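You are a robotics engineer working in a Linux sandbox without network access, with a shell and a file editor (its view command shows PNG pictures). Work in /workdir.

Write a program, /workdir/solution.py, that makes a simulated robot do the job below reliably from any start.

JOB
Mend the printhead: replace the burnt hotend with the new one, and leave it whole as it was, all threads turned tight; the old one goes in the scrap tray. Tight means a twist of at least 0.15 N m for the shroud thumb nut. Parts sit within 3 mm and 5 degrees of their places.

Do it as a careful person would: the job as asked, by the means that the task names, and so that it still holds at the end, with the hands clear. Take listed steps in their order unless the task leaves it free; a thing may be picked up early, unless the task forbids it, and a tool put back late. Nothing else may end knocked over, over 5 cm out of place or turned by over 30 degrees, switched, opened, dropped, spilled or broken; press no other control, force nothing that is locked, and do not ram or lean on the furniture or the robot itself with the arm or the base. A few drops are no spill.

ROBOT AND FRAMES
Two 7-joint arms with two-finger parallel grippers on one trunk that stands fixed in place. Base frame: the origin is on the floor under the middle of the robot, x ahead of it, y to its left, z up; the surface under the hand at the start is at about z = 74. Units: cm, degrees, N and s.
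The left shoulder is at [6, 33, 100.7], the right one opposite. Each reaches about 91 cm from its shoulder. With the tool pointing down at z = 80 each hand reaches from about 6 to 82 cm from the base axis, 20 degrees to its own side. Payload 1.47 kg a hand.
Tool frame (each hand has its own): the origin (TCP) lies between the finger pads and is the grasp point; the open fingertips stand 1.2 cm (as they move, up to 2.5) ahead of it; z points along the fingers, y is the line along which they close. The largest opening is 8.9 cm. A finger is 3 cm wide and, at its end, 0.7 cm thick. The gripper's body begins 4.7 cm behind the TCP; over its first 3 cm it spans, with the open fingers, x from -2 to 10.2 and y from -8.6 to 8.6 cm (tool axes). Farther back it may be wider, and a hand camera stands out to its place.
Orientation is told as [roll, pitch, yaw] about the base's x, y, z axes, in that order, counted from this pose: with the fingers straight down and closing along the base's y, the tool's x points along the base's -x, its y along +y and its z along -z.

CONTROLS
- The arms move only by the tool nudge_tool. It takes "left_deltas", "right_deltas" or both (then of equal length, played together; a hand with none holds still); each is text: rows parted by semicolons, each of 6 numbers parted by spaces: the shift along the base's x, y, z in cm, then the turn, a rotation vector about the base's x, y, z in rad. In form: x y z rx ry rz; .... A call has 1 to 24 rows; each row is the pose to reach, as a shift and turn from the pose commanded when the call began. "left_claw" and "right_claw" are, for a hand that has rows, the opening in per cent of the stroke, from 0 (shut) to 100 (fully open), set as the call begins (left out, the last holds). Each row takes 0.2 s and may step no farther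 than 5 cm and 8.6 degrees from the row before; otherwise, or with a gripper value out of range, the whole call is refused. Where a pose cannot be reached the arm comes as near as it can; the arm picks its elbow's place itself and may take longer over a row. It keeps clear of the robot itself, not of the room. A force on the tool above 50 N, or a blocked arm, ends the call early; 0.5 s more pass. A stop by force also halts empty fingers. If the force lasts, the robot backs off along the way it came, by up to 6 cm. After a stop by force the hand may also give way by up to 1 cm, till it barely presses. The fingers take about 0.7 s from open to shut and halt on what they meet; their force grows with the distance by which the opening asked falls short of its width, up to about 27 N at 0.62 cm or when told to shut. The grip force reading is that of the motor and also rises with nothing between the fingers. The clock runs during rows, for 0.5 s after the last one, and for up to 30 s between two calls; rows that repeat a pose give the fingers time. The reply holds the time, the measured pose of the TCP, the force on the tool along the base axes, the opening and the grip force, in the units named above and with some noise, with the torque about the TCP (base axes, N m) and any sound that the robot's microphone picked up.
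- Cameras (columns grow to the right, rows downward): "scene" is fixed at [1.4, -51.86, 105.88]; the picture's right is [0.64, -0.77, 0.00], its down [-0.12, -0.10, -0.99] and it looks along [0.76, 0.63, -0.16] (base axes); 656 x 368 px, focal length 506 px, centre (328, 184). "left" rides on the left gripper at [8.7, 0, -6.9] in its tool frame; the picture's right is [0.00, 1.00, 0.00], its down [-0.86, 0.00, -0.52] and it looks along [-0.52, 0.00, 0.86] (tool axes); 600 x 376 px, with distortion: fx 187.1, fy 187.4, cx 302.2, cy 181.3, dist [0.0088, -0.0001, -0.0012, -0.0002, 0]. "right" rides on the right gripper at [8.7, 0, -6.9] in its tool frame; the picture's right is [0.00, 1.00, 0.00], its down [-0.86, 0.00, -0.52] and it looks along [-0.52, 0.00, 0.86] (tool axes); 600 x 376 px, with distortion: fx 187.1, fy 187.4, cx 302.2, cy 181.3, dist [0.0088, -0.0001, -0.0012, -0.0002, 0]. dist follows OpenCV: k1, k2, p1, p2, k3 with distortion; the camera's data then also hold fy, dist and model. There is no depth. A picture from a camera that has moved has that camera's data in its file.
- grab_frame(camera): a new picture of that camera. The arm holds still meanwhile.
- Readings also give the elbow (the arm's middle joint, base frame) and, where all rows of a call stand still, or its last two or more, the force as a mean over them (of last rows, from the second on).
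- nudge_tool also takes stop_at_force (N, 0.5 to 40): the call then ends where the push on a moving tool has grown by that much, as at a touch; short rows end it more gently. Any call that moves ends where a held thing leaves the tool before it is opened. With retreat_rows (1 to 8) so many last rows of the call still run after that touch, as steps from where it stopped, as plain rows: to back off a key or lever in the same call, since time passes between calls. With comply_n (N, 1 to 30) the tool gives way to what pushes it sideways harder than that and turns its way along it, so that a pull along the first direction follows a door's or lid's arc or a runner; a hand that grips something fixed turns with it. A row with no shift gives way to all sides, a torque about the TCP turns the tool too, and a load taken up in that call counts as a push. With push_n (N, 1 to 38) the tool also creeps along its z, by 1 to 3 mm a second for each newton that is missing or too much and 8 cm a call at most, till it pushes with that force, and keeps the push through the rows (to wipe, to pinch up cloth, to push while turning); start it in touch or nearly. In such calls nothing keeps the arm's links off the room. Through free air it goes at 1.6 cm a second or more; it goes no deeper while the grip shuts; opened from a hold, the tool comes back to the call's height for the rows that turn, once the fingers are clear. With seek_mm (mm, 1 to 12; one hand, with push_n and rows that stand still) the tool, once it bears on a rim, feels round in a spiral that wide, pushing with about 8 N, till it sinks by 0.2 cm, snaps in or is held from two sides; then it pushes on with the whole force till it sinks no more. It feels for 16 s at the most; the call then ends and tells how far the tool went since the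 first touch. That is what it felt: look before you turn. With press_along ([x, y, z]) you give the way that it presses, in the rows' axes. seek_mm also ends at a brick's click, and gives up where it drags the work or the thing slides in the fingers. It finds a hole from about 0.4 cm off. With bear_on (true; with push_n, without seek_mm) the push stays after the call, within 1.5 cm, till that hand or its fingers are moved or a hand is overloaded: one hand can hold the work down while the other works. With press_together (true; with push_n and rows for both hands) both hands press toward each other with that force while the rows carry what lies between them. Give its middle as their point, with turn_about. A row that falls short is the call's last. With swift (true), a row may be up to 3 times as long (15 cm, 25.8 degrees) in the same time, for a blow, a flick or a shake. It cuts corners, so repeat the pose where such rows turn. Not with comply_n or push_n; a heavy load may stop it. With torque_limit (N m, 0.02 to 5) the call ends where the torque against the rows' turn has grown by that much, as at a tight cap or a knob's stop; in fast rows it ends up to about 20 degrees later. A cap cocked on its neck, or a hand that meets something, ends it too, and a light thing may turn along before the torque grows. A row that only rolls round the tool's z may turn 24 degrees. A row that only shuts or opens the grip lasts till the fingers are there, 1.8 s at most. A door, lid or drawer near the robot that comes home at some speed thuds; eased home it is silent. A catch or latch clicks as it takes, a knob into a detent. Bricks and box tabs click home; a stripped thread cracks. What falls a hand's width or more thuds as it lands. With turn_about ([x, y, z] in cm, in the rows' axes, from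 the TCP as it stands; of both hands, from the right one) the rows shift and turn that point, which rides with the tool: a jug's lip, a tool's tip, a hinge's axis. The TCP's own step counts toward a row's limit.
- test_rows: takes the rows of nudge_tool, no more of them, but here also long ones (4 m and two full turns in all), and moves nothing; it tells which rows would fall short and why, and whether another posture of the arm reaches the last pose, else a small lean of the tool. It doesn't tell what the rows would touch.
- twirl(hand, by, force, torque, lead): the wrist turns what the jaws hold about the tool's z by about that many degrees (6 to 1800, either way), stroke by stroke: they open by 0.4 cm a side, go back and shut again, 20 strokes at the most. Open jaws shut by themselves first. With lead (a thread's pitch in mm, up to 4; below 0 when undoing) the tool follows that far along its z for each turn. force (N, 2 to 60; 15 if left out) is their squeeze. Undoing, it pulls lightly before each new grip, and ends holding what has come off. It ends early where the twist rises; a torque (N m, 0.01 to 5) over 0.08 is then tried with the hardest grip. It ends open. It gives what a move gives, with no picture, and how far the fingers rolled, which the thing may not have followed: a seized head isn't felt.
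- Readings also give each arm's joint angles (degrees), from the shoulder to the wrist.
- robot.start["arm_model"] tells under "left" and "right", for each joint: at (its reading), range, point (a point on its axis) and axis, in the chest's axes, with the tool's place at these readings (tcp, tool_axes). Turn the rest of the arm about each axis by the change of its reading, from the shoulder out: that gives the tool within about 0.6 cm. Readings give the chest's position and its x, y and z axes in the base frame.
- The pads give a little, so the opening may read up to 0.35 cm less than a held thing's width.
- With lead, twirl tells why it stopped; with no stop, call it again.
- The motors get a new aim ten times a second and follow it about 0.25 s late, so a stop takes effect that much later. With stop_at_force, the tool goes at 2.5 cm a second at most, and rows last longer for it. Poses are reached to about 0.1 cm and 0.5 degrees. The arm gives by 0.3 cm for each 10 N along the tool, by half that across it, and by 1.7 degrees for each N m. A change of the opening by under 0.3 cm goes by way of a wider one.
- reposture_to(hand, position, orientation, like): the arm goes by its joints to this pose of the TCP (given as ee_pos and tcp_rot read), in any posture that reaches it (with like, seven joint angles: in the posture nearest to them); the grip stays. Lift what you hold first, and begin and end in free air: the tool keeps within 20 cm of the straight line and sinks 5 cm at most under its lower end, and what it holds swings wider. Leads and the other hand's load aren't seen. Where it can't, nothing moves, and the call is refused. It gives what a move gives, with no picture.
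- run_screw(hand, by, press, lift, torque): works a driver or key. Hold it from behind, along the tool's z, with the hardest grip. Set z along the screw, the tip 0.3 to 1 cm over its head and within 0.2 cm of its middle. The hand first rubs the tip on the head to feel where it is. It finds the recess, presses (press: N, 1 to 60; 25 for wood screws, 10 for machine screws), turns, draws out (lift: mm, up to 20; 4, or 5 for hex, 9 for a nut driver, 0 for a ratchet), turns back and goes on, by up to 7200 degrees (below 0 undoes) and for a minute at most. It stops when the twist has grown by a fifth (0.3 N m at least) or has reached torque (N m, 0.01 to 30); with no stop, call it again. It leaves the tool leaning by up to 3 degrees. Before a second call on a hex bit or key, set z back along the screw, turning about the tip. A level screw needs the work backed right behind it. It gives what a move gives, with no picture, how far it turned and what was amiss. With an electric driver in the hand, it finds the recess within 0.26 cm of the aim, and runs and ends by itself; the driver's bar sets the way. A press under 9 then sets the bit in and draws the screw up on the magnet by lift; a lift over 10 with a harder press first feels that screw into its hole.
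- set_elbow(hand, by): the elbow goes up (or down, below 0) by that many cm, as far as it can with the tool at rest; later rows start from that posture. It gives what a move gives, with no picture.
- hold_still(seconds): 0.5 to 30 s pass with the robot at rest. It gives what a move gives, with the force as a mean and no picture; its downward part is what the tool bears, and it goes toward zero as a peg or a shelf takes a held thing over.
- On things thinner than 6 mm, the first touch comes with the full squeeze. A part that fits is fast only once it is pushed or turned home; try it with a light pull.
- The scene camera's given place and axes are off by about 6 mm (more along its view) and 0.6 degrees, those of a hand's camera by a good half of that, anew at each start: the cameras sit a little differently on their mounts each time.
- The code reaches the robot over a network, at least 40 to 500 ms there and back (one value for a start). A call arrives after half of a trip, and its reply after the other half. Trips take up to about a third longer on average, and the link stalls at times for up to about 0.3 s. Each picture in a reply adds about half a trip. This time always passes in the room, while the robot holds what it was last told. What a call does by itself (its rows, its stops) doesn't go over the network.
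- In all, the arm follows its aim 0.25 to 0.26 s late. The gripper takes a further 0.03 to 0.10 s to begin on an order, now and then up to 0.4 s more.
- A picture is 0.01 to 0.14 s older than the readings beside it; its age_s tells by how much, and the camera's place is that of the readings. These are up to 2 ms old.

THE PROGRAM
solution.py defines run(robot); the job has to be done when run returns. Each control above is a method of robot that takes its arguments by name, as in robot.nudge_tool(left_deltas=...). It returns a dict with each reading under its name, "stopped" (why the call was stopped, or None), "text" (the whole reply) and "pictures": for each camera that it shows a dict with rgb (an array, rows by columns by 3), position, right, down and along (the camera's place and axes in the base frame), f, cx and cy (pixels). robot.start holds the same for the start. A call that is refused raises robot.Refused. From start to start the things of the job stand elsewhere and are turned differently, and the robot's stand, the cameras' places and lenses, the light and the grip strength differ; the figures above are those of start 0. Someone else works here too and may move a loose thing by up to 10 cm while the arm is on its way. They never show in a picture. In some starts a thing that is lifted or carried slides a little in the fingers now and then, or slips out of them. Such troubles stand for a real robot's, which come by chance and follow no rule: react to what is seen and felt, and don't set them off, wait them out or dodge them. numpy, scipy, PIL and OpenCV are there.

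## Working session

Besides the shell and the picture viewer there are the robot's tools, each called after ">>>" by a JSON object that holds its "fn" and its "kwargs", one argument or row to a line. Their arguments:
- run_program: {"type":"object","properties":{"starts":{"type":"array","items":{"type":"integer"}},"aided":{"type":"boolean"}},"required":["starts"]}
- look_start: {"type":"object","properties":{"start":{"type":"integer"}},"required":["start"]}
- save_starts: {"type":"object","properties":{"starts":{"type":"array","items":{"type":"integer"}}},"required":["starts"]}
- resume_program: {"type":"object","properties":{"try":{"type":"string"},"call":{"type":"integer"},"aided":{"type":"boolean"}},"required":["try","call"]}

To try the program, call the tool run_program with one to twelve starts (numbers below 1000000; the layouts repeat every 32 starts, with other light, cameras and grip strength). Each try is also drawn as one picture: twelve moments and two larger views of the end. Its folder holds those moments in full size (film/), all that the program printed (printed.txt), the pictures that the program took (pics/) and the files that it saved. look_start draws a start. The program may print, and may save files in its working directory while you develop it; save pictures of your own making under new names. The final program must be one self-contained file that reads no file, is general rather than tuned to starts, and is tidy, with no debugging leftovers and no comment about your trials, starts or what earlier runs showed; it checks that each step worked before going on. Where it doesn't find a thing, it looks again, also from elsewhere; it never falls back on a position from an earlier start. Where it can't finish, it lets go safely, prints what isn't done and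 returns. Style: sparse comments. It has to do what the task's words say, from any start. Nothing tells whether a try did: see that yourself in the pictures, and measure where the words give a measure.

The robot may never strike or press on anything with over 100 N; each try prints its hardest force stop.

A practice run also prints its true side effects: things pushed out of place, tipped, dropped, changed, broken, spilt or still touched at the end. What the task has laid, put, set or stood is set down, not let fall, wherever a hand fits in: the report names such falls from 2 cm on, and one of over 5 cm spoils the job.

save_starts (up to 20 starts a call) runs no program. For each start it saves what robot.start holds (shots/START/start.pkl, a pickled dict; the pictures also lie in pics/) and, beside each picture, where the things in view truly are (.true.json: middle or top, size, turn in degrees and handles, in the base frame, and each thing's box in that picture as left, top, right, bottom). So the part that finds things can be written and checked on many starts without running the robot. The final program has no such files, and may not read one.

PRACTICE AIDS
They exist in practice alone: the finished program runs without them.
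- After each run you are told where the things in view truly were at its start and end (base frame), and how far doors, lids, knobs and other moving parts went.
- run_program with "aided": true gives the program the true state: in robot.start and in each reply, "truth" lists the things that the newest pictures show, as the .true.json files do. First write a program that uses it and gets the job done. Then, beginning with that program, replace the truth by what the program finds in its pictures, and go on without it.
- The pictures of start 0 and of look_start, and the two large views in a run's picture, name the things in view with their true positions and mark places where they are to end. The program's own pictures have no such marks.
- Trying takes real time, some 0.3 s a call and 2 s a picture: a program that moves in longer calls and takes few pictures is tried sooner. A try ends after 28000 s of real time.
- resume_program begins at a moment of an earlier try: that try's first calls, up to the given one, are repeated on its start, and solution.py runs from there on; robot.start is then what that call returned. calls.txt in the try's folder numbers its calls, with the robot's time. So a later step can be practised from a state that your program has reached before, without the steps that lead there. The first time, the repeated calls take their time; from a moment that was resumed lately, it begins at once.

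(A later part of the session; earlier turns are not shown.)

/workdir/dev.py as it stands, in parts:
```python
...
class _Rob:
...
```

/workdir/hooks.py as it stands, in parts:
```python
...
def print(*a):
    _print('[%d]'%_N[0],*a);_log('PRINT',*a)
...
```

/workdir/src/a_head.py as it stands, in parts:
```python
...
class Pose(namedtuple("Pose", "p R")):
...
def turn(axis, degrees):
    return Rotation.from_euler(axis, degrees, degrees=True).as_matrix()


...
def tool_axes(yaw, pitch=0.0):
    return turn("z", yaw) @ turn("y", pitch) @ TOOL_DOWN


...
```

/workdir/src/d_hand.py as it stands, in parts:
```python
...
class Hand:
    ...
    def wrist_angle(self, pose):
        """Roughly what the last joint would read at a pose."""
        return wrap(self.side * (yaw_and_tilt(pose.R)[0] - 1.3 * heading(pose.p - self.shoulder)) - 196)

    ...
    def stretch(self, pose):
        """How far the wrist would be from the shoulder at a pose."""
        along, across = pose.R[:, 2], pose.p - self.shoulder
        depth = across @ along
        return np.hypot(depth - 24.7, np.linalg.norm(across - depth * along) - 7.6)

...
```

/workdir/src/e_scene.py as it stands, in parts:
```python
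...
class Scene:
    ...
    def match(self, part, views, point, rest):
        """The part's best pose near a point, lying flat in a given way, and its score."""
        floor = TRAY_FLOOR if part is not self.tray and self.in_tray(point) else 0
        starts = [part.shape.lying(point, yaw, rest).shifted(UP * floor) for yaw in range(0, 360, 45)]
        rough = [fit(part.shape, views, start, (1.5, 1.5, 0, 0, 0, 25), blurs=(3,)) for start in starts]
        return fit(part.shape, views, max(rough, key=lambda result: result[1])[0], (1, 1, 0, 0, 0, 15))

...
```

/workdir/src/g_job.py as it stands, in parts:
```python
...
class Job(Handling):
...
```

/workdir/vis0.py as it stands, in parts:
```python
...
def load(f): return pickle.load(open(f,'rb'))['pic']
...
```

```bash
cd /workdir && cat hooks.py | head -80; sed -n 100,112p runs/026_start120/calls.txt | cut -c1-400; cat dev.py | head -40
```

```text
# ======== development hooks (never in the final program)
import pickle as _pk, time as _tm, traceback as _tb, functools as _ft
_N=[0];_JOB=[None];_LOGF=[None]
def _log(*a):
    with open('log.txt','a') as f: f.write(' '.join(map(str,a))+'\n')
_print=print
def print(*a):
    _print('[%d]'%_N[0],*a);_log('PRINT',*a)
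def _r(a,n=2): return np.round(np.asarray(a,float),n).tolist()
def _ps(P): 
    y,t=yaw_and_tilt(P.R if P.R[2,2]<0 else P.R@TOOL_DOWN);t=turn('z',-y)@t;return '%s y%.1f t%s'%(_r(P.p),y,_r(np.degrees(t[:2]),1))
_call=Hand.call
def _call2(self,control,**k):
    _N[0]+=1
    try: return _call(self,control,**k)
    finally:
        r=self.readings;ex={a:b for a,b in k.items() if not a.endswith('deltas') and a!='hand'}
        n=len(k.get(self.name+'_deltas','').split(';'))
        _log('%4d %6.1f %s %s'%(_N[0],r['time'],self.name[0],control[:5]),n,_ps(self.pose),'w',self.width,'F',_r(r.get(self.name+'_ft_force'),1),'J7',self.read('joint angles')[6],{a.replace('stop_at_','').replace(self.name+'_',''):round(float(b),2) for a,b in ex.items()} or '',r.get('fingers rolled','') if control=='twirl' else '',(r['stopped'] or '')[-150:][:100])
Hand.call=_call2
def _look(self):
    _N[0]+=1
    f=self.robot.grab_frame(camera=self.name);p=f['pictures'][self.name]
    _pk.dump(dict(pic=p,mount=self.mount.copy(),width=self.width,truth=f.get('truth'),tool=tuple(self.pose),hold=self.part and tuple(self.hold)),open('v%04d.pkl'%_N[0],'wb'))
    _log('%4d look'%_N[0],self.name)
    for t in f.get('truth') or []:
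        if 'centre' in t and np.linalg.norm(np.array(t['centre'])-self.pose.p)<(9.5 if self.width<8 else 16) and self.pose.p[2]<92:
            _log('        truth',t['name'],t['centre'],t['yaw'],t.get('tilt'),t.get('foot_top_z'),'in tool',_r(self.pose.local(t['centre'])))
    return View(p,self.mount,self.width)
Hand.look=_look
_fit=fit
def fit(shape,views,start,spread,*a,**k):
    P,s=_fit(shape,views,start,spread,*a,**k)
    if k.get('blurs')==(3,):return P,s
    _log('        fit',shape.colours[0],_ps(P),'moved',_r(P.p-start.p),'score %.2f'%s);return P,s
def _wrap(cls,name,fmt=None):
    f=getattr(cls,name)
    @_ft.wraps(f)
    def g(self,*a,**k):
        t=_tm.process_time();r=f(self,*a,**k);_log('     ==',name,'cpu %.1f'%(_tm.process_time()-t),fmt(self,a,r) if fmt else '');return r
    setattr(cls,name,g)
_wrap(Handling,'plan',lambda s,a,r:(a[0].name,r[0].hand.name,'cost %.1f'%r[0].cost,r[0].grip[2:],'to',_ps(r[1]),r[2]))
_wrap(Job,'seen_hold',lambda s,a,r:_r(r.p))
_wrap(Scene,'recognise',lambda s,a,r:r and (_r(r.p),'x',_r(r.R[:,0]),'z',_r(r.R[:,2])))
_wrap(Scene,'search',lambda s,a,r:r and _ps(r))
_take=Handling.take
def _take2(self,part,pick):
    _log('     == take',part.name,pick.hand.name,pick.grip[2:],'cost %.1f'%pick.cost);return _take(self,part,pick)
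Handling.take=_take2
_wrap(Job,'nut_gap',lambda s,a,r:r)
_wrap(Job,'calibrate',lambda s,a,r:(_ps(s.scene.head),_r(s.main.mount,3)))
_wrap(Job,'survey',lambda s,a,r:(_ps(s.scene.card),s.scene.card_width,[p.pose and _ps(p.pose) for p in (s.scene.tray,s.scene.new)]))
def _state(job):
    sc=job.scene;tp=lambda P:None if P is None else tuple(P);al=sc.parts+[sc.tray]
    return dict(head=tp(sc.head),card=tp(sc.card),cw=sc.card_width,spots=sc.open_spots,main=job.hands.index(job.main),
        parts=[(tp(p.pose),p.seated,p.missing) for p in al],hands=[(h.mount.copy(),h.part and al.index(h.part),tp(h.hold)) for h in job.hands])
def _restore(job,d):
    sc=job.scene;tp=lambda P:None if P is None else Pose(*P);al=sc.parts+[sc.tray]
    sc.place_head(tp(d['head']));sc.card=tp(d['card']);sc.card_width=d['cw'];sc.open_spots=d['spots']
    for p,(a,b,c) in zip(al,d['parts']):p.pose,p.seated,p.missing=tp(a),b,c
    for h,(m,i,H) in zip(job.hands,d['hands']):h.mount[:]=m;h.part=None if i is None else al[i];h.grip=h.part and h.part.grips[0];h.hold=tp(H)
_attempt=Job.attempt;_STEP=[0]
def _attempt2(self,step,*a):
    _STEP[0]+=1
    if RESUME:
        if _STEP[0]<RESUME['step']: return
        if _STEP[0]==RESUME['step']:
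            _restore(self,RESUME['state']);_N[0]=RESUME['n']-1;self.main.call('hold_still',seconds=0.5)
    if _STEP[0]>STOP_AFTER or _STEP[0] in SKIP: return
    _log('STEP',_STEP[0],step.__name__,'after call',_N[0],'real %.0f'%(_tm.time()-_T0))
    _pk.dump(dict(step=_STEP[0],n=_N[0],state=_state(self)),open('step%d.pkl'%_STEP[0],'wb'))
    return _attempt(self,step,*a)
Job.attempt=_attempt2
_T0=_tm.time()
_run=run
def run(robot):
    if 'truth' in robot.start:_pk.dump(robot.start['truth'],open('truth.pkl','wb'))
    try:_run(robot)
100 547.5 s nudge_tool
101 548.8 s nudge_tool
102 553.0 s nudge_tool
103 553.2 s grab_frame
104 554.8 s nudge_tool
105 555.1 s grab_frame
106 556.7 s nudge_tool
107 557.0 s grab_frame
108 558.6 s nudge_tool
109 558.9 s grab_frame
110 560.3 s nudge_tool
111 563.4 s nudge_tool
112 565.3 s nudge_tool
import glob,pickle,sys,time
for f in sorted(glob.glob('src/*.py')): exec(compile(open(f).read(),f,'exec'))
from vis0 import sheet
def LV(f,mount=None,hand='left'):
    d=pickle.load(open(f,'rb'))
    return View(d['pic'],np.zeros(6) if mount is None else mount,d['state'].get(hand+'_gripper_width',8.85))
COL={'bench':(110,70,40),'white':(255,255,255),'grey':(70,70,120),'green':(0,255,0),'blue':(0,80,255),'red':(255,0,0),'orange':(255,140,0),'yellow':(255,255,0)}
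def paint(v):
    im=np.zeros(v.rgb.shape,np.float32)
    for k,c in COL.items():
        m=v.masks[k][...,None];im=im*(1-m)+m*np.array(c,np.float32)
    im[v.masks['clear']<0.5]=v.rgb[v.masks['clear']<0.5]*0.7+(40,0,40)
    return np.clip(im,0,255).astype(np.uint8)
def crop(v,P,half,n=300,hulls=(),marks=(),src=None):
    c=v.project(np.array(P,float));d=np.linalg.norm(np.array(P)-v.camera().p);h=half/d*187
    M=np.array([[2*h/n,0,c[0]-h],[0,2*h/n,c[1]-h]])
    im=cv2.warpAffine(v.rgb if src is None else src.astype(np.float32),M,(n,n),flags=cv2.INTER_CUBIC|cv2.WARP_INVERSE_MAP)
    im=np.clip(255*(np.clip(im,0,255)/max(1,np.percentile(im,99.5)))**0.7,0,255).astype(np.uint8).copy()
    for H in hulls:
        q=(v.project(H)-c+h)*n/(2*h);cv2.polylines(im,[cv2.convexHull(np.round(q*16).astype(np.int32))],True,(0,255,255),1,cv2.LINE_AA,4)
    for p in marks:
        q=(v.project(np.array(p,float))-c+h)*n/(2*h);cv2.drawMarker(im,tuple(int(round(a)) for a in q),(255,0,255),0,7)
    return im
def truth_pose(t):
    R=turn('z',t['yaw']+90);c=np.array(t['centre'],float)
    if 'hotend' in t['name']: c=c+R[:,0]*0.3
    if 'tray' in t['name']: R=turn('z',t['yaw'])
    if 'nut' in t['name']: c[2]=np.mean(t['foot_top_z'])
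    return Pose(c,R)
def show_fit(v,shape,P,half,n=300):
    return crop(v,P.p,half,n,[P.apply(p) for c,p in shape.pieces])
def err(P,T):
    return 'd',T.local(P.p).round(2),'rot',np.degrees(Rotation.from_matrix(T.R.T@P.R).as_rotvec()).round(1)
def RV(run,n):
    d=pickle.load(open(glob.glob('runs/%s/v%04d.pkl'%(run,n))[0],'rb'));v=View(d['pic'],d['mount'],d['width']);v.d=d;return v
def both(v,box=(60,330,150,450),sc=1.5):
    a,b,c,d=box
    return [cv2.resize(x[a:b,c:d],None,fx=sc,fy=sc,interpolation=cv2.INTER_CUBIC) for x in (np.clip(255*(v.rgb/255)**0.7,0,255).astype(np.uint8),paint(v))]
class _Rob:
    def __init__(s): s.start=pickle.load(open('shots/0/start.pkl','rb'))
```

```bash
cd /workdir && python3 -c "
import pickle,json
s=pickle.load(open('shots/0/start.pkl','rb'))
print(s.keys())
m=s['arm_model']
print(json.dumps(m['left'],default=lambda x:x.tolist()))
print(m.keys())
"; cat mock.py | head -80
```

```text
dict_keys(['stopped', 'text', 'time', 'left_ee_pos', 'left_tcp_rot', 'left_ft_force', 'left_torque', 'left_gripper_width', 'left_grasp_force', 'left_joint angles', 'left_elbow', 'right_ee_pos', 'right_tcp_rot', 'right_ft_force', 'right_torque', 'right_gripper_width', 'right_grasp_force', 'right_joint angles', 'right_elbow', 'chest position', 'chest axes', 'pictures', 'arm_model'])
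{"at": [75.56, -18.68, -49.15, 119.64, -14.64, 73.36, -147.75], "range": [[-175.0, 175.0], [-116.0, 118.0], [-175.0, 175.0], [-3.0, 181.0], [-175.0, 175.0], [-95.0, 178.0], [-175.0, 175.0]], "point": [[6.0, 33.0, 0.0], [6.0, 33.0, 0.0], [3.66, 42.09, 27.76], [8.32, 39.93, 28.86], [38.93, 22.94, 26.23], [38.93, 22.94, 26.23], [45.36, 18.88, 16.53]], "axis": [[0.0, 0.0, -1.0], [0.9684, 0.2493, 0.0], [0.0799, -0.3102, -0.9473], [0.4548, 0.857, -0.2423], [-0.8104, 0.5111, 0.2864], [0.5334, 0.8459, -0.0001], [0.0001, 0.0001, 1.0]], "slides": [false, false, false, false, false, false, false], "tcp": [45.36, 18.88, 1.55], "tool_axes": [[-1.0, -0.0003, 0.0001], [-0.0003, 1.0, -0.0001], [-0.0001, -0.0001, -1.0]]}
dict_keys(['left', 'right'])
from dev import *
import json
LAY=pickle.load(open('lay.pkl','rb'))
def layout(s): return LAY[s]['T']
class Fake:
    class Refused(Exception): pass
    def __init__(s):
        s.start=dict(pickle.load(open('shots/0/start.pkl','rb')));s.t=0;s.notes=[];s.low=9;s.calls=0
    def out(s,h,P,w,stopped=None,**k):
        n=h.name;return {n+'_ee_pos':P.p,n+'_tcp_rot':Rotation.from_matrix(P.R@TOOL_DOWN).as_euler('xyz',degrees=True),n+'_gripper_width':w,n+'_joint angles':[0]*6+[h.wrist_angle(P)],'stopped':stopped,**k}
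    def nudge_tool(s,**k):
        h=s.job.hands['right_deltas' in k];sc=s.job.scene;rows=np.array([r.split() for r in k[h.name+'_deltas'].split(';')],float);P0=P=h.pose;w=h.width;s.calls+=1
        assert len(rows)<=24
        if h.name+'_claw' in k:
            w=k[h.name+'_claw']*.0885
            if w==0:w=s.w
        stopped=None
        for r in rows:
            Q=Pose(P0.p+r[:3],Rotation.from_rotvec(r[3:]).as_matrix()@P0.R);s.t+=.2
            assert np.linalg.norm(Q.p-P.p)<5 and angle_between(Q.R,P.R)<8.6
            if abs(h.wrist_angle(Q)-h.wrist_angle(P))>100: s.notes.append('J7 wrap')
            if 'stop_at_force' in k and h.part:
                X=Q.times(h.hold);low=X.apply(h.part.shape.corners)[:,2].min();d=X.p-h.part.seat.p
                if low<BENCH+(.4 if sc.in_tray(X.p) else 0)-.05 and Q.p[2]<P.p[2]: stopped='force';break
                if np.linalg.norm(d[:2])<.5 and ((d[2]<(.45 if h.part.shape is NUT else 0) and Q.p[2]<P.p[2]-.01) or (d[0]>0 and Q.p[0]>P.p[0]+.01)):stopped='force';break
            elif 'stop_at_force' not in k and len(rows)>2 and flat_distance(Q.p,P.p)+angle_between(Q.R,P.R)/10>.3:
                pts=Q.apply(h.outline());m=min(sc.room(pts,h.part),pts[:,2].min()-BENCH)
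                if m<.4: s.notes.append('close %.1f at %s'%(m,Q.p.round(1)))
            a=Q.R[:,2];c=Q.p-h.shoulder;dp=c@a
            if np.hypot(dp-24.7,np.linalg.norm(c-dp*a)-7.6)>64.9: s.notes.append('reach')
            P=Q
        s.t+=.7
        return s.out(h,P,w,stopped)
    def twirl(s,hand,by,**k):
        h=s.job.hands[hand=='right'];P=Pose(h.pose.p+UP*.9*(by<0),tool_axes(-30 if by<0 else 115))
        return s.out(h,P,2.2 if by<0 else 3.3,'come off' if by<0 else 'rose to the torque')
class MJ(Job):
    def look_from(s,h,t,p=None): s.travel(h,t,8.85)
    def check_place(s,h,p): return True
    def seen_hold(s,h): return h.hold
    def nut_gap(s,n): return 0
    def leave_in_seat(s,p): s.main.let_go(4.2 if p is not s.scene.shroud else 5.6);s.main.rise(3);p.pose,p.seated=p.seat,True
    def take(s,p,pick): s.rob.w=pick.grip.width;s.log.append('%s%s%s'%(p.name[0],pick.hand.name[0].upper(),'' if pick.grip[2:]==(0,0,0,0) else str(pick.grip[2:]).replace('False','').replace('True','X')));return Job.take(s,p,pick)
    def take_off_nut(s,n): s.rob.w=2.2;Job.take_off_nut(s,n)
    def find(s,p):
        v=s.viewpoints(p.pose.p,(17,22,29,38))
        if len(v)<3:s.rob.notes.append('views %d'%len(v))
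        for t in v:s.look_from(*t)
        if not s.scene.at_head(p):
            z=p.pose.R[:,2];rest=0 if z[2]>(.1 if p.shape is SHROUD else .7) else 180 if z[2]<-.7 else 90
            p.pose=p.shape.lying(p.pose.p,heading(-z) if rest==90 else heading(p.pose.R[:,1])-90,rest)
        p.missing=False
def make(s,rng=np.random):
    T=layout(s);rob=Fake();job=rob.job=MJ(rob);job.rob=rob;job.log=[];sc=job.scene
    sc.place_head(Pose(np.r_[T['fan shroud']['centre'][:2],BENCH],np.eye(3)))
    sc.card=Pose(*LAY[s]['card']);sc.card_width=LAY[s]['cw']
    sc.tray.pose=Pose(np.r_[T['scrap tray']['centre'][:2],75.4],turn('z',T['scrap tray']['yaw']));sc.new.pose=truth_pose(T['new hotend'])
    sc.open_spots=LAY[s]['spots']
    for h in job.hands: h.readings.update(rob.out(h,h.home,8.85))
    return job
def steps(job):
    a,b=job.scene.nuts
    return [(job.take_off_nut,a),(job.take_off_nut,b),(job.take_off_shroud,),(job.scrap_old_hotend,),(job.fit_new_hotend,),(job.fit_shroud,),(job.fit_nut,a),(job.fit_nut,b)]
if __name__=='__main__':
    for s in map(int,sys.argv[1:]) if sys.argv[1:] else range(32):
        job=make(s);t=time.process_time()
        try:
            for st in steps(job): job.attempt(*st)
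            job.stand_back()
        except GiveUp as e: print('GIVEUP',e)
        print(s,'cpu %.0f sim %.0f'%(time.process_time()-t,job.rob.t),' '.join(job.log),sorted(set(job.rob.notes))[:4],flush=True)
```

```bash
cd /workdir && cat > /tmp/st.py <<'E'
from dev import *
import re,glob
job=Job(_Rob()) if '_Rob' in dir() else None
import dev
job=Job(dev._Rob())
out=[]
for f in sorted(glob.glob('runs/02[2-6]*/log.txt')):
    for l in open(f):
        m=re.match(r'\s*(\d+)\s+([\d.]+) ([lr]) (\w+) (\d+) \[([^\]]*)\] y(\S+) t\[([^\]]*)\].*J7 (\S+)',l)
        if not m: continue
        h=job.hands[m[3]=='r'];p=np.array(eval(m[6]));y=float(m[7]);t=np.radians(np.r_[eval(m[8]),0])
        R=Rotation.from_rotvec(turn('z',y)@t).as_matrix()@tool_axes(y);P=Pose(p,R)
        s=h.stretch(P)
        if s>63: print(f.split('/')[1],m[1],m[3],m[5],p,y,m[8],'stretch %.2f'%s,'J7',m[9],'pred %.0f'%h.wrist_angle(P))
E
python3 /tmp/st.py
```

```text
022_start22 81 r 9 [ 82.57 -10.98  81.31] 165.0 -0.1, 24.8 stretch 63.84 J7 34.0 pred 20
022_start22 83 r 5 [82.3  -8.86 80.18] 179.9 -0.0, 25.4 stretch 63.06 J7 17.9 pred 7
022_start22 84 r 6 [82.19 -8.84 78.53] 179.9 -0.0, 25.3 stretch 63.05 J7 18.2 pred 7
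022_start22 85 r 15 [82.2  -8.86 77.6 ] 179.9 -0.0, 25.4 stretch 63.07 J7 18.3 pred 7
022_start22 86 r 2 [82.16 -8.93 77.63] 179.9 -0.0, 25.4 stretch 63.01 J7 18.3 pred 7
022_start3 42 l 12 [70.81  2.87 79.62] -30.4 -0.0, -0.3 stretch 63.84 J7 167.9 pred 166
022_start3 43 l 6 [70.8   2.85 77.94] -30.4 -0.0, -0.3 stretch 63.77 J7 167.7 pred 166
022_start3 44 l 15 [70.85  2.86 77.14] -30.4 -0.0, -0.3 stretch 63.79 J7 167.7 pred 166
022_start3 45 l 2 [70.85  2.86 77.14] -30.4 -0.0, -0.3 stretch 63.79 J7 167.7 pred 166
022_start3 46 l 5 [70.92  2.96 81.64] -30.4 -0.0, -0.3 stretch 64.05 J7 168.2 pred 166
022_start3 163 l 11 [70.94  2.81 81.67] 118.0 0.1, 0.0 stretch 64.29 J7 -34.2 pred -46
022_start3 165 l 3 [70.87  2.78 79.98] 123.6 0.1, -0.1 stretch 64.15 J7 -28.7 pred -40
022_start3 166 l 9 [70.87  2.84 77.11] 123.6 0.1, 0.0 stretch 63.97 J7 -28.6 pred -40
022_start3 167 l 2 [70.87  2.84 77.13] 123.6 0.1, 0.0 stretch 63.97 J7 -28.6 pred -40
022_start31 22 l 20 [72.49  9.47 86.79] -131.0 0.6, -7.0 stretch 64.78 J7 59.6 pred 58
022_start31 50 l 12 [65.05 -6.64 79.59] -54.3 0.1, -0.0 stretch 63.61 J7 153.9 pred 154
022_start31 53 l 17 [63.64 -8.35 83.38] -130.0 -0.1, -0.2 stretch 63.82 J7 84.0 pred 80
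022_start31 57 l 15 [64.97 -6.63 83.37] 50.1 0.0, 0.1 stretch 63.88 J7 -89.5 pred -102
022_start31 77 l 5 [ 57.12 -16.97  81.32] -179.8 0.2, -0.1 stretch 64.08 J7 45.1 pred 42
022_start31 79 l 2 [ 56.79 -17.22  80.29] 179.7 0.2, -0.1 stretch 63.94 J7 45.0 pred 42
022_start31 80 l 6 [ 56.76 -17.45  78.63] 179.7 0.2, -0.1 stretch 63.99 J7 45.2 pred 42
022_start31 81 l 15 [ 56.8  -17.44  77.75] 179.7 0.2, -0.1 stretch 63.98 J7 45.2 pred 42
022_start31 82 l 2 [ 56.73 -17.39  77.79] 179.7 0.2, -0.1 stretch 63.90 J7 45.2 pred 42
022_start31 83 l 5 [ 56.83 -17.33  82.25] 179.7 0.2, -0.1 stretch 64.21 J7 45.0 pred 42
022_start31 157 l 20 [61.76 -6.91 88.38] 42.4 0.3, 9.0 stretch 63.24 J7 -92.7 pred -107
024_start34 51 l 20 [67.01 -5.67 83.04] -119.3 0.1, -17.1 stretch 64.85 J7 86.4 pred 87
024_start34 52 l 11 [67.09 -4.28 84.62] -124.2 0.5, -15.1 stretch 64.85 J7 81.5 pred 81
024_start34 58 l 20 [66.73 -6.11 83.1 ] -119.3 0.2, -22.0 stretch 64.81 J7 84.2 pred 87
024_start34 59 l 11 [66.68 -5.75 84.13] -120.6 0.2, -21.2 stretch 64.90 J7 84.3 pred 86
024_start34 65 l 20 [66.71 -6.14 83.2 ] -119.4 0.1, -21.8 stretch 64.87 J7 85.7 pred 87
024_start34 66 l 11 [66.65 -5.79 84.05] -120.3 0.1, -21.4 stretch 64.88 J7 85.3 pred 86
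024_start34 72 l 20 [66.87 -5.99 83.27] -118.4 0.0, -22.0 stretch 64.84 J7 87.5 pred 88
024_start34 73 l 11 [66.78 -5.7  84.11] -119.4 -0.1, -21.5 stretch 64.91 J7 86.7 pred 87
024_start34 79 l 20 [66.7  -5.98 83.09] -119.5 -0.0, -21.6 stretch 64.84 J7 86.9 pred 87
024_start34 80 l 11 [66.58 -5.22 84.18] -122.1 0.0, -20.3 stretch 64.89 J7 84.8 pred 84
024_start34 86 l 20 [66.75 -5.98 83.11] -119.3 0.0, -21.8 stretch 64.86 J7 87.1 pred 87
024_start34 87 l 11 [66.62 -5.91 83.88] -119.2 -0.2, -21.8 stretch 64.85 J7 87.5 pred 87
024_start34 93 l 20 [66.81 -5.93 83.13] -119.8 0.2, -21.8 stretch 64.89 J7 86.5 pred 87
024_start34 94 l 11 [66.7  -5.62 83.99] -120.7 0.3, -21.2 stretch 64.82 J7 86.3 pred 86
024_start34 100 l 20 [66.82 -6.05 83.14] -119.4 0.3, -21.9 stretch 64.84 J7 86.9 pred 87
024_start34 101 l 11 [66.72 -5.83 84.03] -120.0 0.2, -21.5 stretch 64.87 J7 86.9 pred 86
024_start34 107 l 20 [66.71 -5.95 83.1 ] -119.4 0.0, -22.1 stretch 64.83 J7 86.9 pred 87
024_start34 108 l 11 [66.51 -5.3  84.14] -122.0 0.0, -20.7 stretch 64.86 J7 85.1 pred 84
024_start34 114 l 20 [66.75 -5.95 83.18] -119.4 0.0, -21.8 stretch 64.87 J7 87.0 pred 87
024_start34 115 l 11 [66.71 -5.21 84.36] -122.0 0.4, -20.4 stretch 64.84 J7 85.1 pred 84
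024_start34 121 l 20 [66.66 -6.02 83.14] -119.1 -0.2, -21.8 stretch 64.85 J7 87.6 pred 87
024_start38 36 l 15 [66.58 -4.3  85.51] 90.4 0.3, -0.3 stretch 64.43 J7 -53.5 pred -64
024_start38 37 l 9 [66.49 -4.16 82.6 ] 90.5 0.3, -0.3 stretch 63.92 J7 -52.8 pred -64
024_start38 38 l 1 [66.42 -4.35 82.9 ] -49.0 -0.0, 0.3 stretch 63.93 J7 157.8 pred 156
024_start38 39 l 1 [66.46 -4.38 83.06] -48.9 0.2, 0.0 stretch 63.85 J7 157.9 pred 156
024_start38 40 l 1 [66.54 -4.24 83.72] -48.7 0.1, 0.4 stretch 64.10 J7 158.2 pred 156
024_start38 41 l 2 [66.53 -4.24 83.72] -48.7 0.1, 0.4 stretch 64.09 J7 158.2 pred 156
024_start38 42 l 10 [66.53 -4.21 85.52] -48.7 0.1, 0.4 stretch 64.32 J7 158.5 pred 156
024_start38 43 l 13 [ 61.75 -11.27  79.68] -48.7 0.3, -0.0 stretch 63.67 J7 164.6 pred 165
024_start38 44 l 6 [ 61.75 -11.37  77.92] -48.7 0.3, -0.0 stretch 63.66 J7 164.7 pred 165
024_start38 45 l 15 [ 61.77 -11.37  77.21] -48.7 0.3, -0.0 stretch 63.66 J7 164.7 pred 165
024_start38 46 l 2 [ 61.77 -11.37  77.2 ] -48.7 0.3, -0.0 stretch 63.66 J7 164.7 pred 165
024_start38 47 l 5 [ 61.94 -11.25  81.73] -48.7 0.3, -0.0 stretch 63.96 J7 164.9 pred 165
024_start38 57 l 6 [68.5   1.36 89.42] -160.0 -0.2, 0.1 stretch 63.91 J7 47.1 pred 39
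024_start38 112 l 7 [ 65.43 -18.24  87.68] -10.1 0.1, -22.3 stretch 63.82 J7 -137.9 pred -153
024_start38 116 l 20 [ 60.46 -17.04  96.78] 18.3 -0.2, -21.8 stretch 64.86 J7 -112.5 pred -122
024_start38 117 l 8 [ 65.33 -18.01  87.85] -10.0 -0.1, -22.3 stretch 63.57 J7 -139.1 pred -153
024_start38 121 l 20 [ 60.43 -15.73  96.77] 24.0 0.1, -22.0 stretch 64.83 J7 -108.5 pred -118
024_start38 122 l 8 [ 65.42 -18.37  87.54] -9.9 0.3, -21.9 stretch 64.07 J7 -141.0 pred -153
024_start38 126 l 20 [ 60.3  -16.94  96.83] 20.0 -0.4, -21.9 stretch 64.86 J7 -112.8 pred -121
024_start38 127 l 8 [ 65.45 -18.15  87.61] -10.1 0.1, -22.1 stretch 63.82 J7 -142.0 pred -153
024_start38 131 l 20 [ 60.48 -15.86  96.98] 24.0 -0.3, -22.0 stretch 64.86 J7 -109.5 pred -118
024_start38 132 l 8 [ 65.32 -18.03  87.57] -10.1 0.0, -22.2 stretch 63.59 J7 -140.5 pred -153
024_start38 136 l 20 [ 60.53 -15.67  96.82] 23.5 -0.2, -21.8 stretch 64.70 J7 -110.4 pred -118
024_start38 137 l 8 [ 65.45 -18.13  87.58] -9.8 0.1, -21.9 stretch 63.90 J7 -140.2 pred -153
024_start38 141 l 20 [ 60.28 -15.52  96.94] 25.4 0.1, -22.1 stretch 64.84 J7 -108.1 pred -116
024_start38 142 l 8 [ 65.22 -18.33  87.61] -10.2 -0.0, -22.0 stretch 63.79 J7 -141.6 pred -153
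024_start38 146 l 20 [ 60.5  -15.53  96.82] 23.9 -0.3, -22.0 stretch 64.57 J7 -110.8 pred -118
024_start38 147 l 8 [ 65.54 -18.25  87.66] -9.8 0.2, -22.0 stretch 64.04 J7 -142.7 pred -153
024_start38 151 l 20 [ 60.6  -15.56  96.92] 24.9 -0.2, -22.0 stretch 64.88 J7 -109.5 pred -117
024_start38 152 l 8 [ 65.53 -18.21  87.61] -9.7 -0.1, -22.0 stretch 63.94 J7 -143.7 pred -153
024_start38 156 l 20 [ 60.41 -15.66  96.77] 24.4 0.2, -21.9 stretch 64.89 J7 -110.6 pred -117
024_start38 157 l 8 [ 65.49 -18.42  87.8 ] -10.1 0.1, -22.2 stretch 64.03 J7 -143.9 pred -153
024_start38 161 l 20 [ 60.38 -15.43  96.84] 26.3 -0.2, -21.8 stretch 64.87 J7 -108.6 pred -116
024_start38 162 l 8 [ 65.55 -18.22  87.56] -9.9 0.1, -22.1 stretch 63.95 J7 -143.6 pred -153
024_start38 166 l 20 [ 60.45 -15.87  96.91] 24.2 -0.2, -22.3 stretch 64.85 J7 -109.9 pred -117
024_start40 78 l 2 [64.91 -5.62 80.4 ] 180.0 -0.1, 0.0 stretch 63.02 J7 33.2 pred 27
024_start40 79 l 6 [65.09 -5.62 78.68] 180.0 -0.1, 0.0 stretch 63.07 J7 33.1 pred 27
024_start40 80 l 15 [65.15 -5.56 77.8 ] 180.0 -0.1, 0.0 stretch 63.06 J7 33.1 pred 27
024_start40 81 l 2 [65.16 -5.51 77.78] -180.0 0.3, -0.3 stretch 63.05 J7 32.8 pred 27
024_start40 82 l 5 [65.17 -5.44 82.37] -180.0 0.3, -0.3 stretch 63.32 J7 32.7 pred 27
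024_start40 92 l 8 [72.13  6.13 77.66] 101.1 -0.0, 0.1 stretch 63.78 J7 -53.0 pred -66
024_start40 93 l 10 [72.15  6.09 79.35] 101.1 -0.0, 0.1 stretch 63.88 J7 -53.1 pred -66
024_start40 98 l 6 [71.66  5.74 83.29] 19.7 0.2, 0.3 stretch 64.07 J7 -130.8 pred -147
024_start42 43 l 12 [72.75  8.89 79.53] -35.0 -0.1, 0.0 stretch 63.48 J7 157.8 pred 155
024_start42 44 l 6 [72.65  8.9  78.  ] -35.0 -0.1, 0.0 stretch 63.32 J7 157.5 pred 155
024_start42 45 l 15 [72.75  8.91 77.28] -35.0 0.0, 0.0 stretch 63.38 J7 157.6 pred 155
024_start42 46 l 2 [72.74  8.91 77.27] -35.0 0.0, 0.0 stretch 63.37 J7 157.6 pred 155
024_start42 47 l 5 [72.74  8.91 81.7 ] -35.0 0.0, 0.0 stretch 63.61 J7 158.0 pred 155
024_start42 91 l 8 [71.65  9.8  89.34] -159.7 -0.4, -0.2 stretch 63.63 J7 38.7 pred 30
024_start42 127 l 8 [71.34  9.99 89.44] -159.9 -0.1, 0.1 stretch 63.11 J7 38.9 pred 29
024_start42 147 l 8 [71.57  9.62 89.41] -159.9 -0.1, 0.1 stretch 63.44 J7 38.9 pred 30
024_start42 167 l 5 [67.69 -1.09 82.12] -165.1 0.1, 0.1 stretch 63.12 J7 43.5 pred 37
024_start42 295 l 13 [72.76  8.8  81.48] 113.1 -0.3, -0.1 stretch 63.58 J7 -48.1 pred -57
024_start42 297 l 3 [72.83  8.86 80.11] 118.6 0.3, -0.1 stretch 63.71 J7 -43.1 pred -52
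024_start42 298 l 9 [72.99  8.76 77.08] 119.1 0.3, -0.1 stretch 63.77 J7 -42.6 pred -51
024_start42 299 l 2 [72.99  8.76 77.07] 119.1 0.3, -0.1 stretch 63.77 J7 -42.6 pred -51
024_start42 307 l 18 [71.61  5.36 83.22] 109.9 0.0, 0.0 stretch 64.00 J7 -47.4 pred -56
024_start42 309 l 15 [71.1   3.94 83.41] -160.2 0.1, 0.0 stretch 64.09 J7 40.1 pred 35
024_start42 311 l 18 [72.19  5.48 81.74] 83.9 0.0, 0.0 stretch 64.34 J7 -72.2 pred -83
024_start42 313 l 3 [71.98  5.4  80.24] 88.0 -0.1, 0.1 stretch 64.00 J7 -69.3 pred -78
024_start42 314 l 9 [72.08  5.42 77.19] 88.0 0.0, 0.0 stretch 64.02 J7 -69.3 pred -79
024_start42 315 l 2 [72.09  5.42 77.18] 88.0 0.0, 0.0 stretch 64.02 J7 -69.3 pred -79
024_start42 316 l 8 [72.99  9.69 79.87] 69.1 0.0, 0.2 stretch 63.45 J7 -90.6 pred -102
024_start42 317 l 6 [73.16  9.73 78.09] 69.2 0.0, 0.2 stretch 63.51 J7 -90.7 pred -102
024_start42 318 l 15 [73.13  9.74 77.08] 69.2 0.0, 0.2 stretch 63.46 J7 -90.6 pred -102
024_start42 319 l 2 [73.06  9.71 77.08] 69.2 0.0, 0.2 stretch 63.40 J7 -90.6 pred -102
024_start42 320 l 5 [73.08  9.77 81.63] 69.2 0.0, 0.2 stretch 63.64 J7 -90.6 pred -102
024_start42 321 l 10 [70.82  8.17 89.3 ] 19.6 -0.1, -0.1 stretch 63.16 J7 -135.6 pred -149
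024_start42 323 l 7 [73.43  9.57 83.43] 50.2 0.0, 0.0 stretch 64.22 J7 -108.6 pred -121
024_start42 327 l 15 [72.05  8.02 83.29] -129.8 -0.2, 0.2 stretch 63.49 J7 65.2 pred 61
024_start42 329 l 20 [72.81  8.8  81.97] 78.7 0.0, -0.4 stretch 63.76 J7 -80.1 pred -91
024_start42 330 l 4 [72.78  8.76 81.7 ] 71.6 0.1, 0.1 stretch 63.74 J7 -87.1 pred -98
024_start42 332 l 3 [72.87  8.89 80.28] 69.0 0.1, 0.1 stretch 63.67 J7 -89.6 pred -101
024_start42 333 l 9 [72.83  8.87 77.17] 69.0 0.1, 0.1 stretch 63.51 J7 -89.5 pred -101
024_start42 334 l 2 [72.84  8.86 77.18] 69.0 0.1, 0.1 stretch 63.52 J7 -89.5 pred -101
024_start42 335 l 7 [72.73  8.95 79.8 ] 56.1 -0.2, 0.1 stretch 63.37 J7 -101.7 pred -114
024_start42 336 l 6 [72.7   8.84 78.1 ] 56.1 -0.3, 0.0 stretch 63.25 J7 -101.5 pred -114
024_start42 337 l 15 [72.74  8.86 77.18] 56.1 -0.2, 0.0 stretch 63.30 J7 -101.5 pred -114
024_start42 338 l 2 [72.74  8.86 77.19] 56.1 -0.2, 0.0 stretch 63.30 J7 -101.5 pred -114
024_start42 339 l 5 [72.63  8.88 81.73] 56.1 -0.3, 0.1 stretch 63.40 J7 -101.6 pred -114
024_start42 340 l 8 [70.8   8.13 89.43] 19.8 0.1, -0.1 stretch 63.25 J7 -134.9 pred -149
024_start42 342 l 7 [73.38  9.75 83.27] 50.2 0.3, 0.3 stretch 64.26 J7 -108.3 pred -121
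024_start42 346 l 15 [72.01  8.15 83.29] -130.0 -0.1, -0.2 stretch 63.42 J7 65.0 pred 61
024_start42 348 l 20 [71.86  8.24 83.  ] -164.9 0.3, -5.0 stretch 64.89 J7 32.8 pred 26
024_start42 349 l 22 [71.6   8.21 83.  ] -168.4 0.2, -5.1 stretch 64.80 J7 30.6 pred 23
024_start42 351 l 20 [71.5   8.31 82.99] -171.4 0.4, -5.6 stretch 64.89 J7 27.8 pred 19
024_start42 352 l 21 [71.37  8.31 82.96] -173.0 0.3, -5.8 stretch 64.90 J7 26.4 pred 18
024_start42 353 l 1 [71.37  8.31 82.96] -173.0 0.3, -5.8 stretch 64.90 J7 26.4 pred 18
024_start61 91 l 11 [ 60.98 -11.79  81.2 ] 179.8 -0.4, -0.2 stretch 63.71 J7 40.1 pred 35
024_start61 93 l 2 [ 60.78 -11.53  80.43] -179.7 0.3, 0.1 stretch 63.03 J7 40.5 pred 35
024_start61 97 l 5 [ 60.6  -11.51  82.3 ] -179.8 0.3, 0.2 stretch 63.01 J7 40.6 pred 35
026_start104 111 l 20 [65.5  -5.37 81.29] -179.9 0.2, 0.1 stretch 63.34 J7 34.3 pred 27
026_start104 112 l 2 [65.51 -5.37 81.15] -179.9 -0.4, -0.1 stretch 63.55 J7 34.4 pred 27
026_start104 128 l 8 [72.07  6.99 77.65] 101.9 0.1, 0.0 stretch 63.46 J7 -51.2 pred -66
026_start104 129 l 9 [71.96  6.91 79.58] 101.9 0.0, 0.0 stretch 63.43 J7 -51.2 pred -66
026_start104 130 l 2 [71.96  6.96 79.53] 101.9 0.1, 0.0 stretch 63.45 J7 -51.3 pred -66
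026_start104 131 l 14 [70.04  5.76 89.41] 20.0 -0.4, 0.0 stretch 63.30 J7 -128.5 pred -146
026_start104 135 l 14 [71.81  6.91 83.34] 109.7 -0.2, 0.1 stretch 63.52 J7 -44.0 pred -58
026_start104 137 l 15 [71.2   5.86 83.33] -160.0 0.0, 0.0 stretch 63.45 J7 42.7 pred 33
026_start104 139 l 16 [72.12  7.08 81.92] 97.5 -0.0, -0.1 stretch 63.72 J7 -56.1 pred -71
026_start104 141 l 3 [71.93  7.14 80.3 ] 97.6 0.0, -0.1 stretch 63.39 J7 -55.8 pred -71
026_start104 142 l 9 [71.92  7.26 77.33] 97.6 0.1, -0.1 stretch 63.24 J7 -55.6 pred -71
026_start104 143 l 2 [71.92  7.25 77.32] 97.6 0.0, -0.1 stretch 63.21 J7 -55.6 pred -71
026_start104 144 l 10 [71.94  7.29 79.18] 97.6 0.0, -0.1 stretch 63.28 J7 -55.8 pred -71
026_start109 158 l 4 [ 62.29 -11.06  81.78] 158.5 0.0, -0.2 stretch 64.23 J7 9.6 pred 12
026_start109 160 l 3 [ 62.05 -11.28  80.36] 163.0 0.1, -0.0 stretch 63.96 J7 13.8 pred 17
026_start109 161 l 9 [ 62.13 -11.07  77.36] 163.0 0.1, -0.0 stretch 63.76 J7 13.2 pred 17
026_start109 162 l 2 [ 62.13 -11.06  77.37] 163.0 0.1, -0.0 stretch 63.76 J7 13.2 pred 17
026_start109 284 l 15 [54.84 -2.83 79.75] 149.6 -0.2, -24.9 stretch 64.20 J7 5.0 pred 1
026_start109 285 l 1 [54.85 -2.84 79.96] 149.1 -0.2, -24.8 stretch 64.20 J7 4.6 pred 0
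026_start109 286 l 6 [54.89 -2.71 78.1 ] 149.1 -0.2, -24.9 stretch 64.08 J7 4.5 pred 0
026_start109 287 l 15 [54.82 -2.76 77.34] 149.1 -0.2, -24.9 stretch 64.03 J7 4.5 pred 0
026_start109 288 l 2 [54.82 -2.75 77.34] 149.1 -0.2, -24.8 stretch 63.98 J7 4.5 pred 0
026_start109 289 l 5 [54.86 -2.8  82.01] 149.1 -0.2, -24.8 stretch 64.37 J7 4.7 pred 0
026_start120 209 r 6 [68.84 -3.95 89.44] 160.2 0.1, -0.0 stretch 63.11 J7 32.3 pred 36
026_start120 225 r 6 [68.96 -4.04 89.38] 160.2 0.1, -0.2 stretch 63.23 J7 31.7 pred 36
026_start120 241 r 6 [68.94 -4.11 89.58] 160.0 0.1, -0.0 stretch 63.16 J7 31.6 pred 36
026_start120 257 r 6 [69.03 -4.18 89.35] 160.0 0.1, -0.1 stretch 63.20 J7 31.8 pred 36
026_start125 98 l 11 [ 61.24 -11.79  81.08] 149.7 0.2, -0.0 stretch 63.71 J7 10.4 pred 4
026_start125 100 l 7 [ 60.43 -12.69  80.5 ] 180.0 0.2, 0.2 stretch 63.50 J7 40.3 pred 36
026_start125 101 l 1 [ 60.35 -12.87  80.22] 180.0 -0.5, -0.1 stretch 63.83 J7 40.5 pred 36
026_start125 102 l 6 [ 60.29 -12.84  78.63] 180.0 -0.4, -0.2 stretch 63.69 J7 40.5 pred 36
026_start125 103 l 15 [ 60.35 -12.97  77.82] 180.0 -0.4, -0.2 stretch 63.79 J7 40.6 pred 36
026_start125 104 l 2 [ 60.35 -12.97  77.82] 180.0 -0.4, -0.2 stretch 63.79 J7 40.6 pred 36
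026_start125 105 l 5 [ 60.27 -12.94  82.19] 180.0 -0.4, -0.1 stretch 63.95 J7 40.6 pred 36
026_start125 247 l 3 [64.6  23.31 81.87] 179.7 -0.1, -24.8 stretch 63.10 J7 7.9 pred -4
026_start127 224 l 16 [ 56.96 -17.43  81.37] 15.2 -0.2, -0.2 stretch 64.20 J7 -112.7 pred -123
026_start127 226 l 5 [ 57.16 -17.15  80.29] -0.1 0.0, 0.1 stretch 64.22 J7 -127.9 pred -138
026_start127 227 l 6 [ 57.01 -17.33  78.61] -0.1 0.1, 0.0 stretch 64.14 J7 -127.5 pred -138
026_start127 228 l 15 [ 57.02 -17.24  77.77] -0.1 0.1, 0.0 stretch 64.06 J7 -127.4 pred -138
026_start127 229 l 2 [ 57.01 -17.24  77.77] -0.1 0.0, 0.0 stretch 64.02 J7 -127.4 pred -138
026_start127 230 l 5 [ 56.99 -17.32  82.28] -0.1 0.0, 0.1 stretch 64.38 J7 -128.2 pred -138
026_start97 119 r 4 [ 75.03 -14.17  81.26] 90.1 0.1, 0.3 stretch 64.25 J7 94.4 pred 94
026_start97 120 r 2 [ 75.02 -14.16  81.27] 89.7 0.1, 0.3 stretch 64.24 J7 94.9 pred 94
026_start97 126 r 6 [ 74.31 -15.59  83.34] -140.1 0.2, -0.2 stretch 63.36 J7 -34.0 pred -37
026_start97 131 r 15 [ 74.6  -15.76  82.19] -92.2 0.5, -0.2 stretch 63.25 J7 -79.9 pred -85
026_start97 133 r 3 [ 74.96 -15.71  80.82] -88.1 -0.2, 0.5 stretch 63.72 J7 -83.8 pred -90
026_start97 134 r 9 [ 74.79 -15.9   78.46] -88.1 -0.2, 0.5 stretch 63.37 J7 -84.2 pred -90
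026_start97 135 r 2 [ 74.75 -15.84  78.49] -88.1 -0.2, 0.5 stretch 63.35 J7 -84.2 pred -90
026_start97 136 r 5 [ 74.91 -15.85  82.91] -88.1 -0.2, 0.5 stretch 63.83 J7 -83.4 pred -90
026_start97 137 r 12 [ 72.87 -14.31  89.53] -19.9 -0.1, -0.2 stretch 63.25 J7 -146.1 pred -156
026_start97 141 r 18 [ 74.57 -16.49  83.41] -109.9 -0.1, -0.0 stretch 63.40 J7 -63.4 pred -69
026_start97 143 r 15 [ 74.03 -15.18  83.33] 159.8 -0.3, -0.0 stretch 63.08 J7 23.3 pred 23
026_start97 145 r 12 [ 75.06 -15.76  82.21] 95.6 0.3, -0.2 stretch 64.00 J7 87.3 pred 87
026_start97 147 r 3 [ 74.89 -15.88  80.83] 90.8 -0.2, 0.1 stretch 63.49 J7 90.8 pred 91
026_start97 148 r 9 [ 75.09 -15.86  78.38] 90.8 -0.1, 0.1 stretch 63.60 J7 91.0 pred 91
026_start97 149 r 2 [ 75.08 -15.86  78.39] 90.8 -0.2, 0.1 stretch 63.54 J7 90.9 pred 91
026_start97 150 r 5 [ 75.06 -15.93  82.81] 90.8 -0.2, 0.0 stretch 63.82 J7 91.7 pred 91
026_start97 156 r 5 [ 74.28 -15.52  83.26] -140.1 -0.1, -0.1 stretch 63.36 J7 -32.7 pred -37
026_start97 164 r 3 [ 74.66 -15.35  80.07] 178.4 0.0, 0.9 stretch 63.04 J7 6.1 pred 4
```

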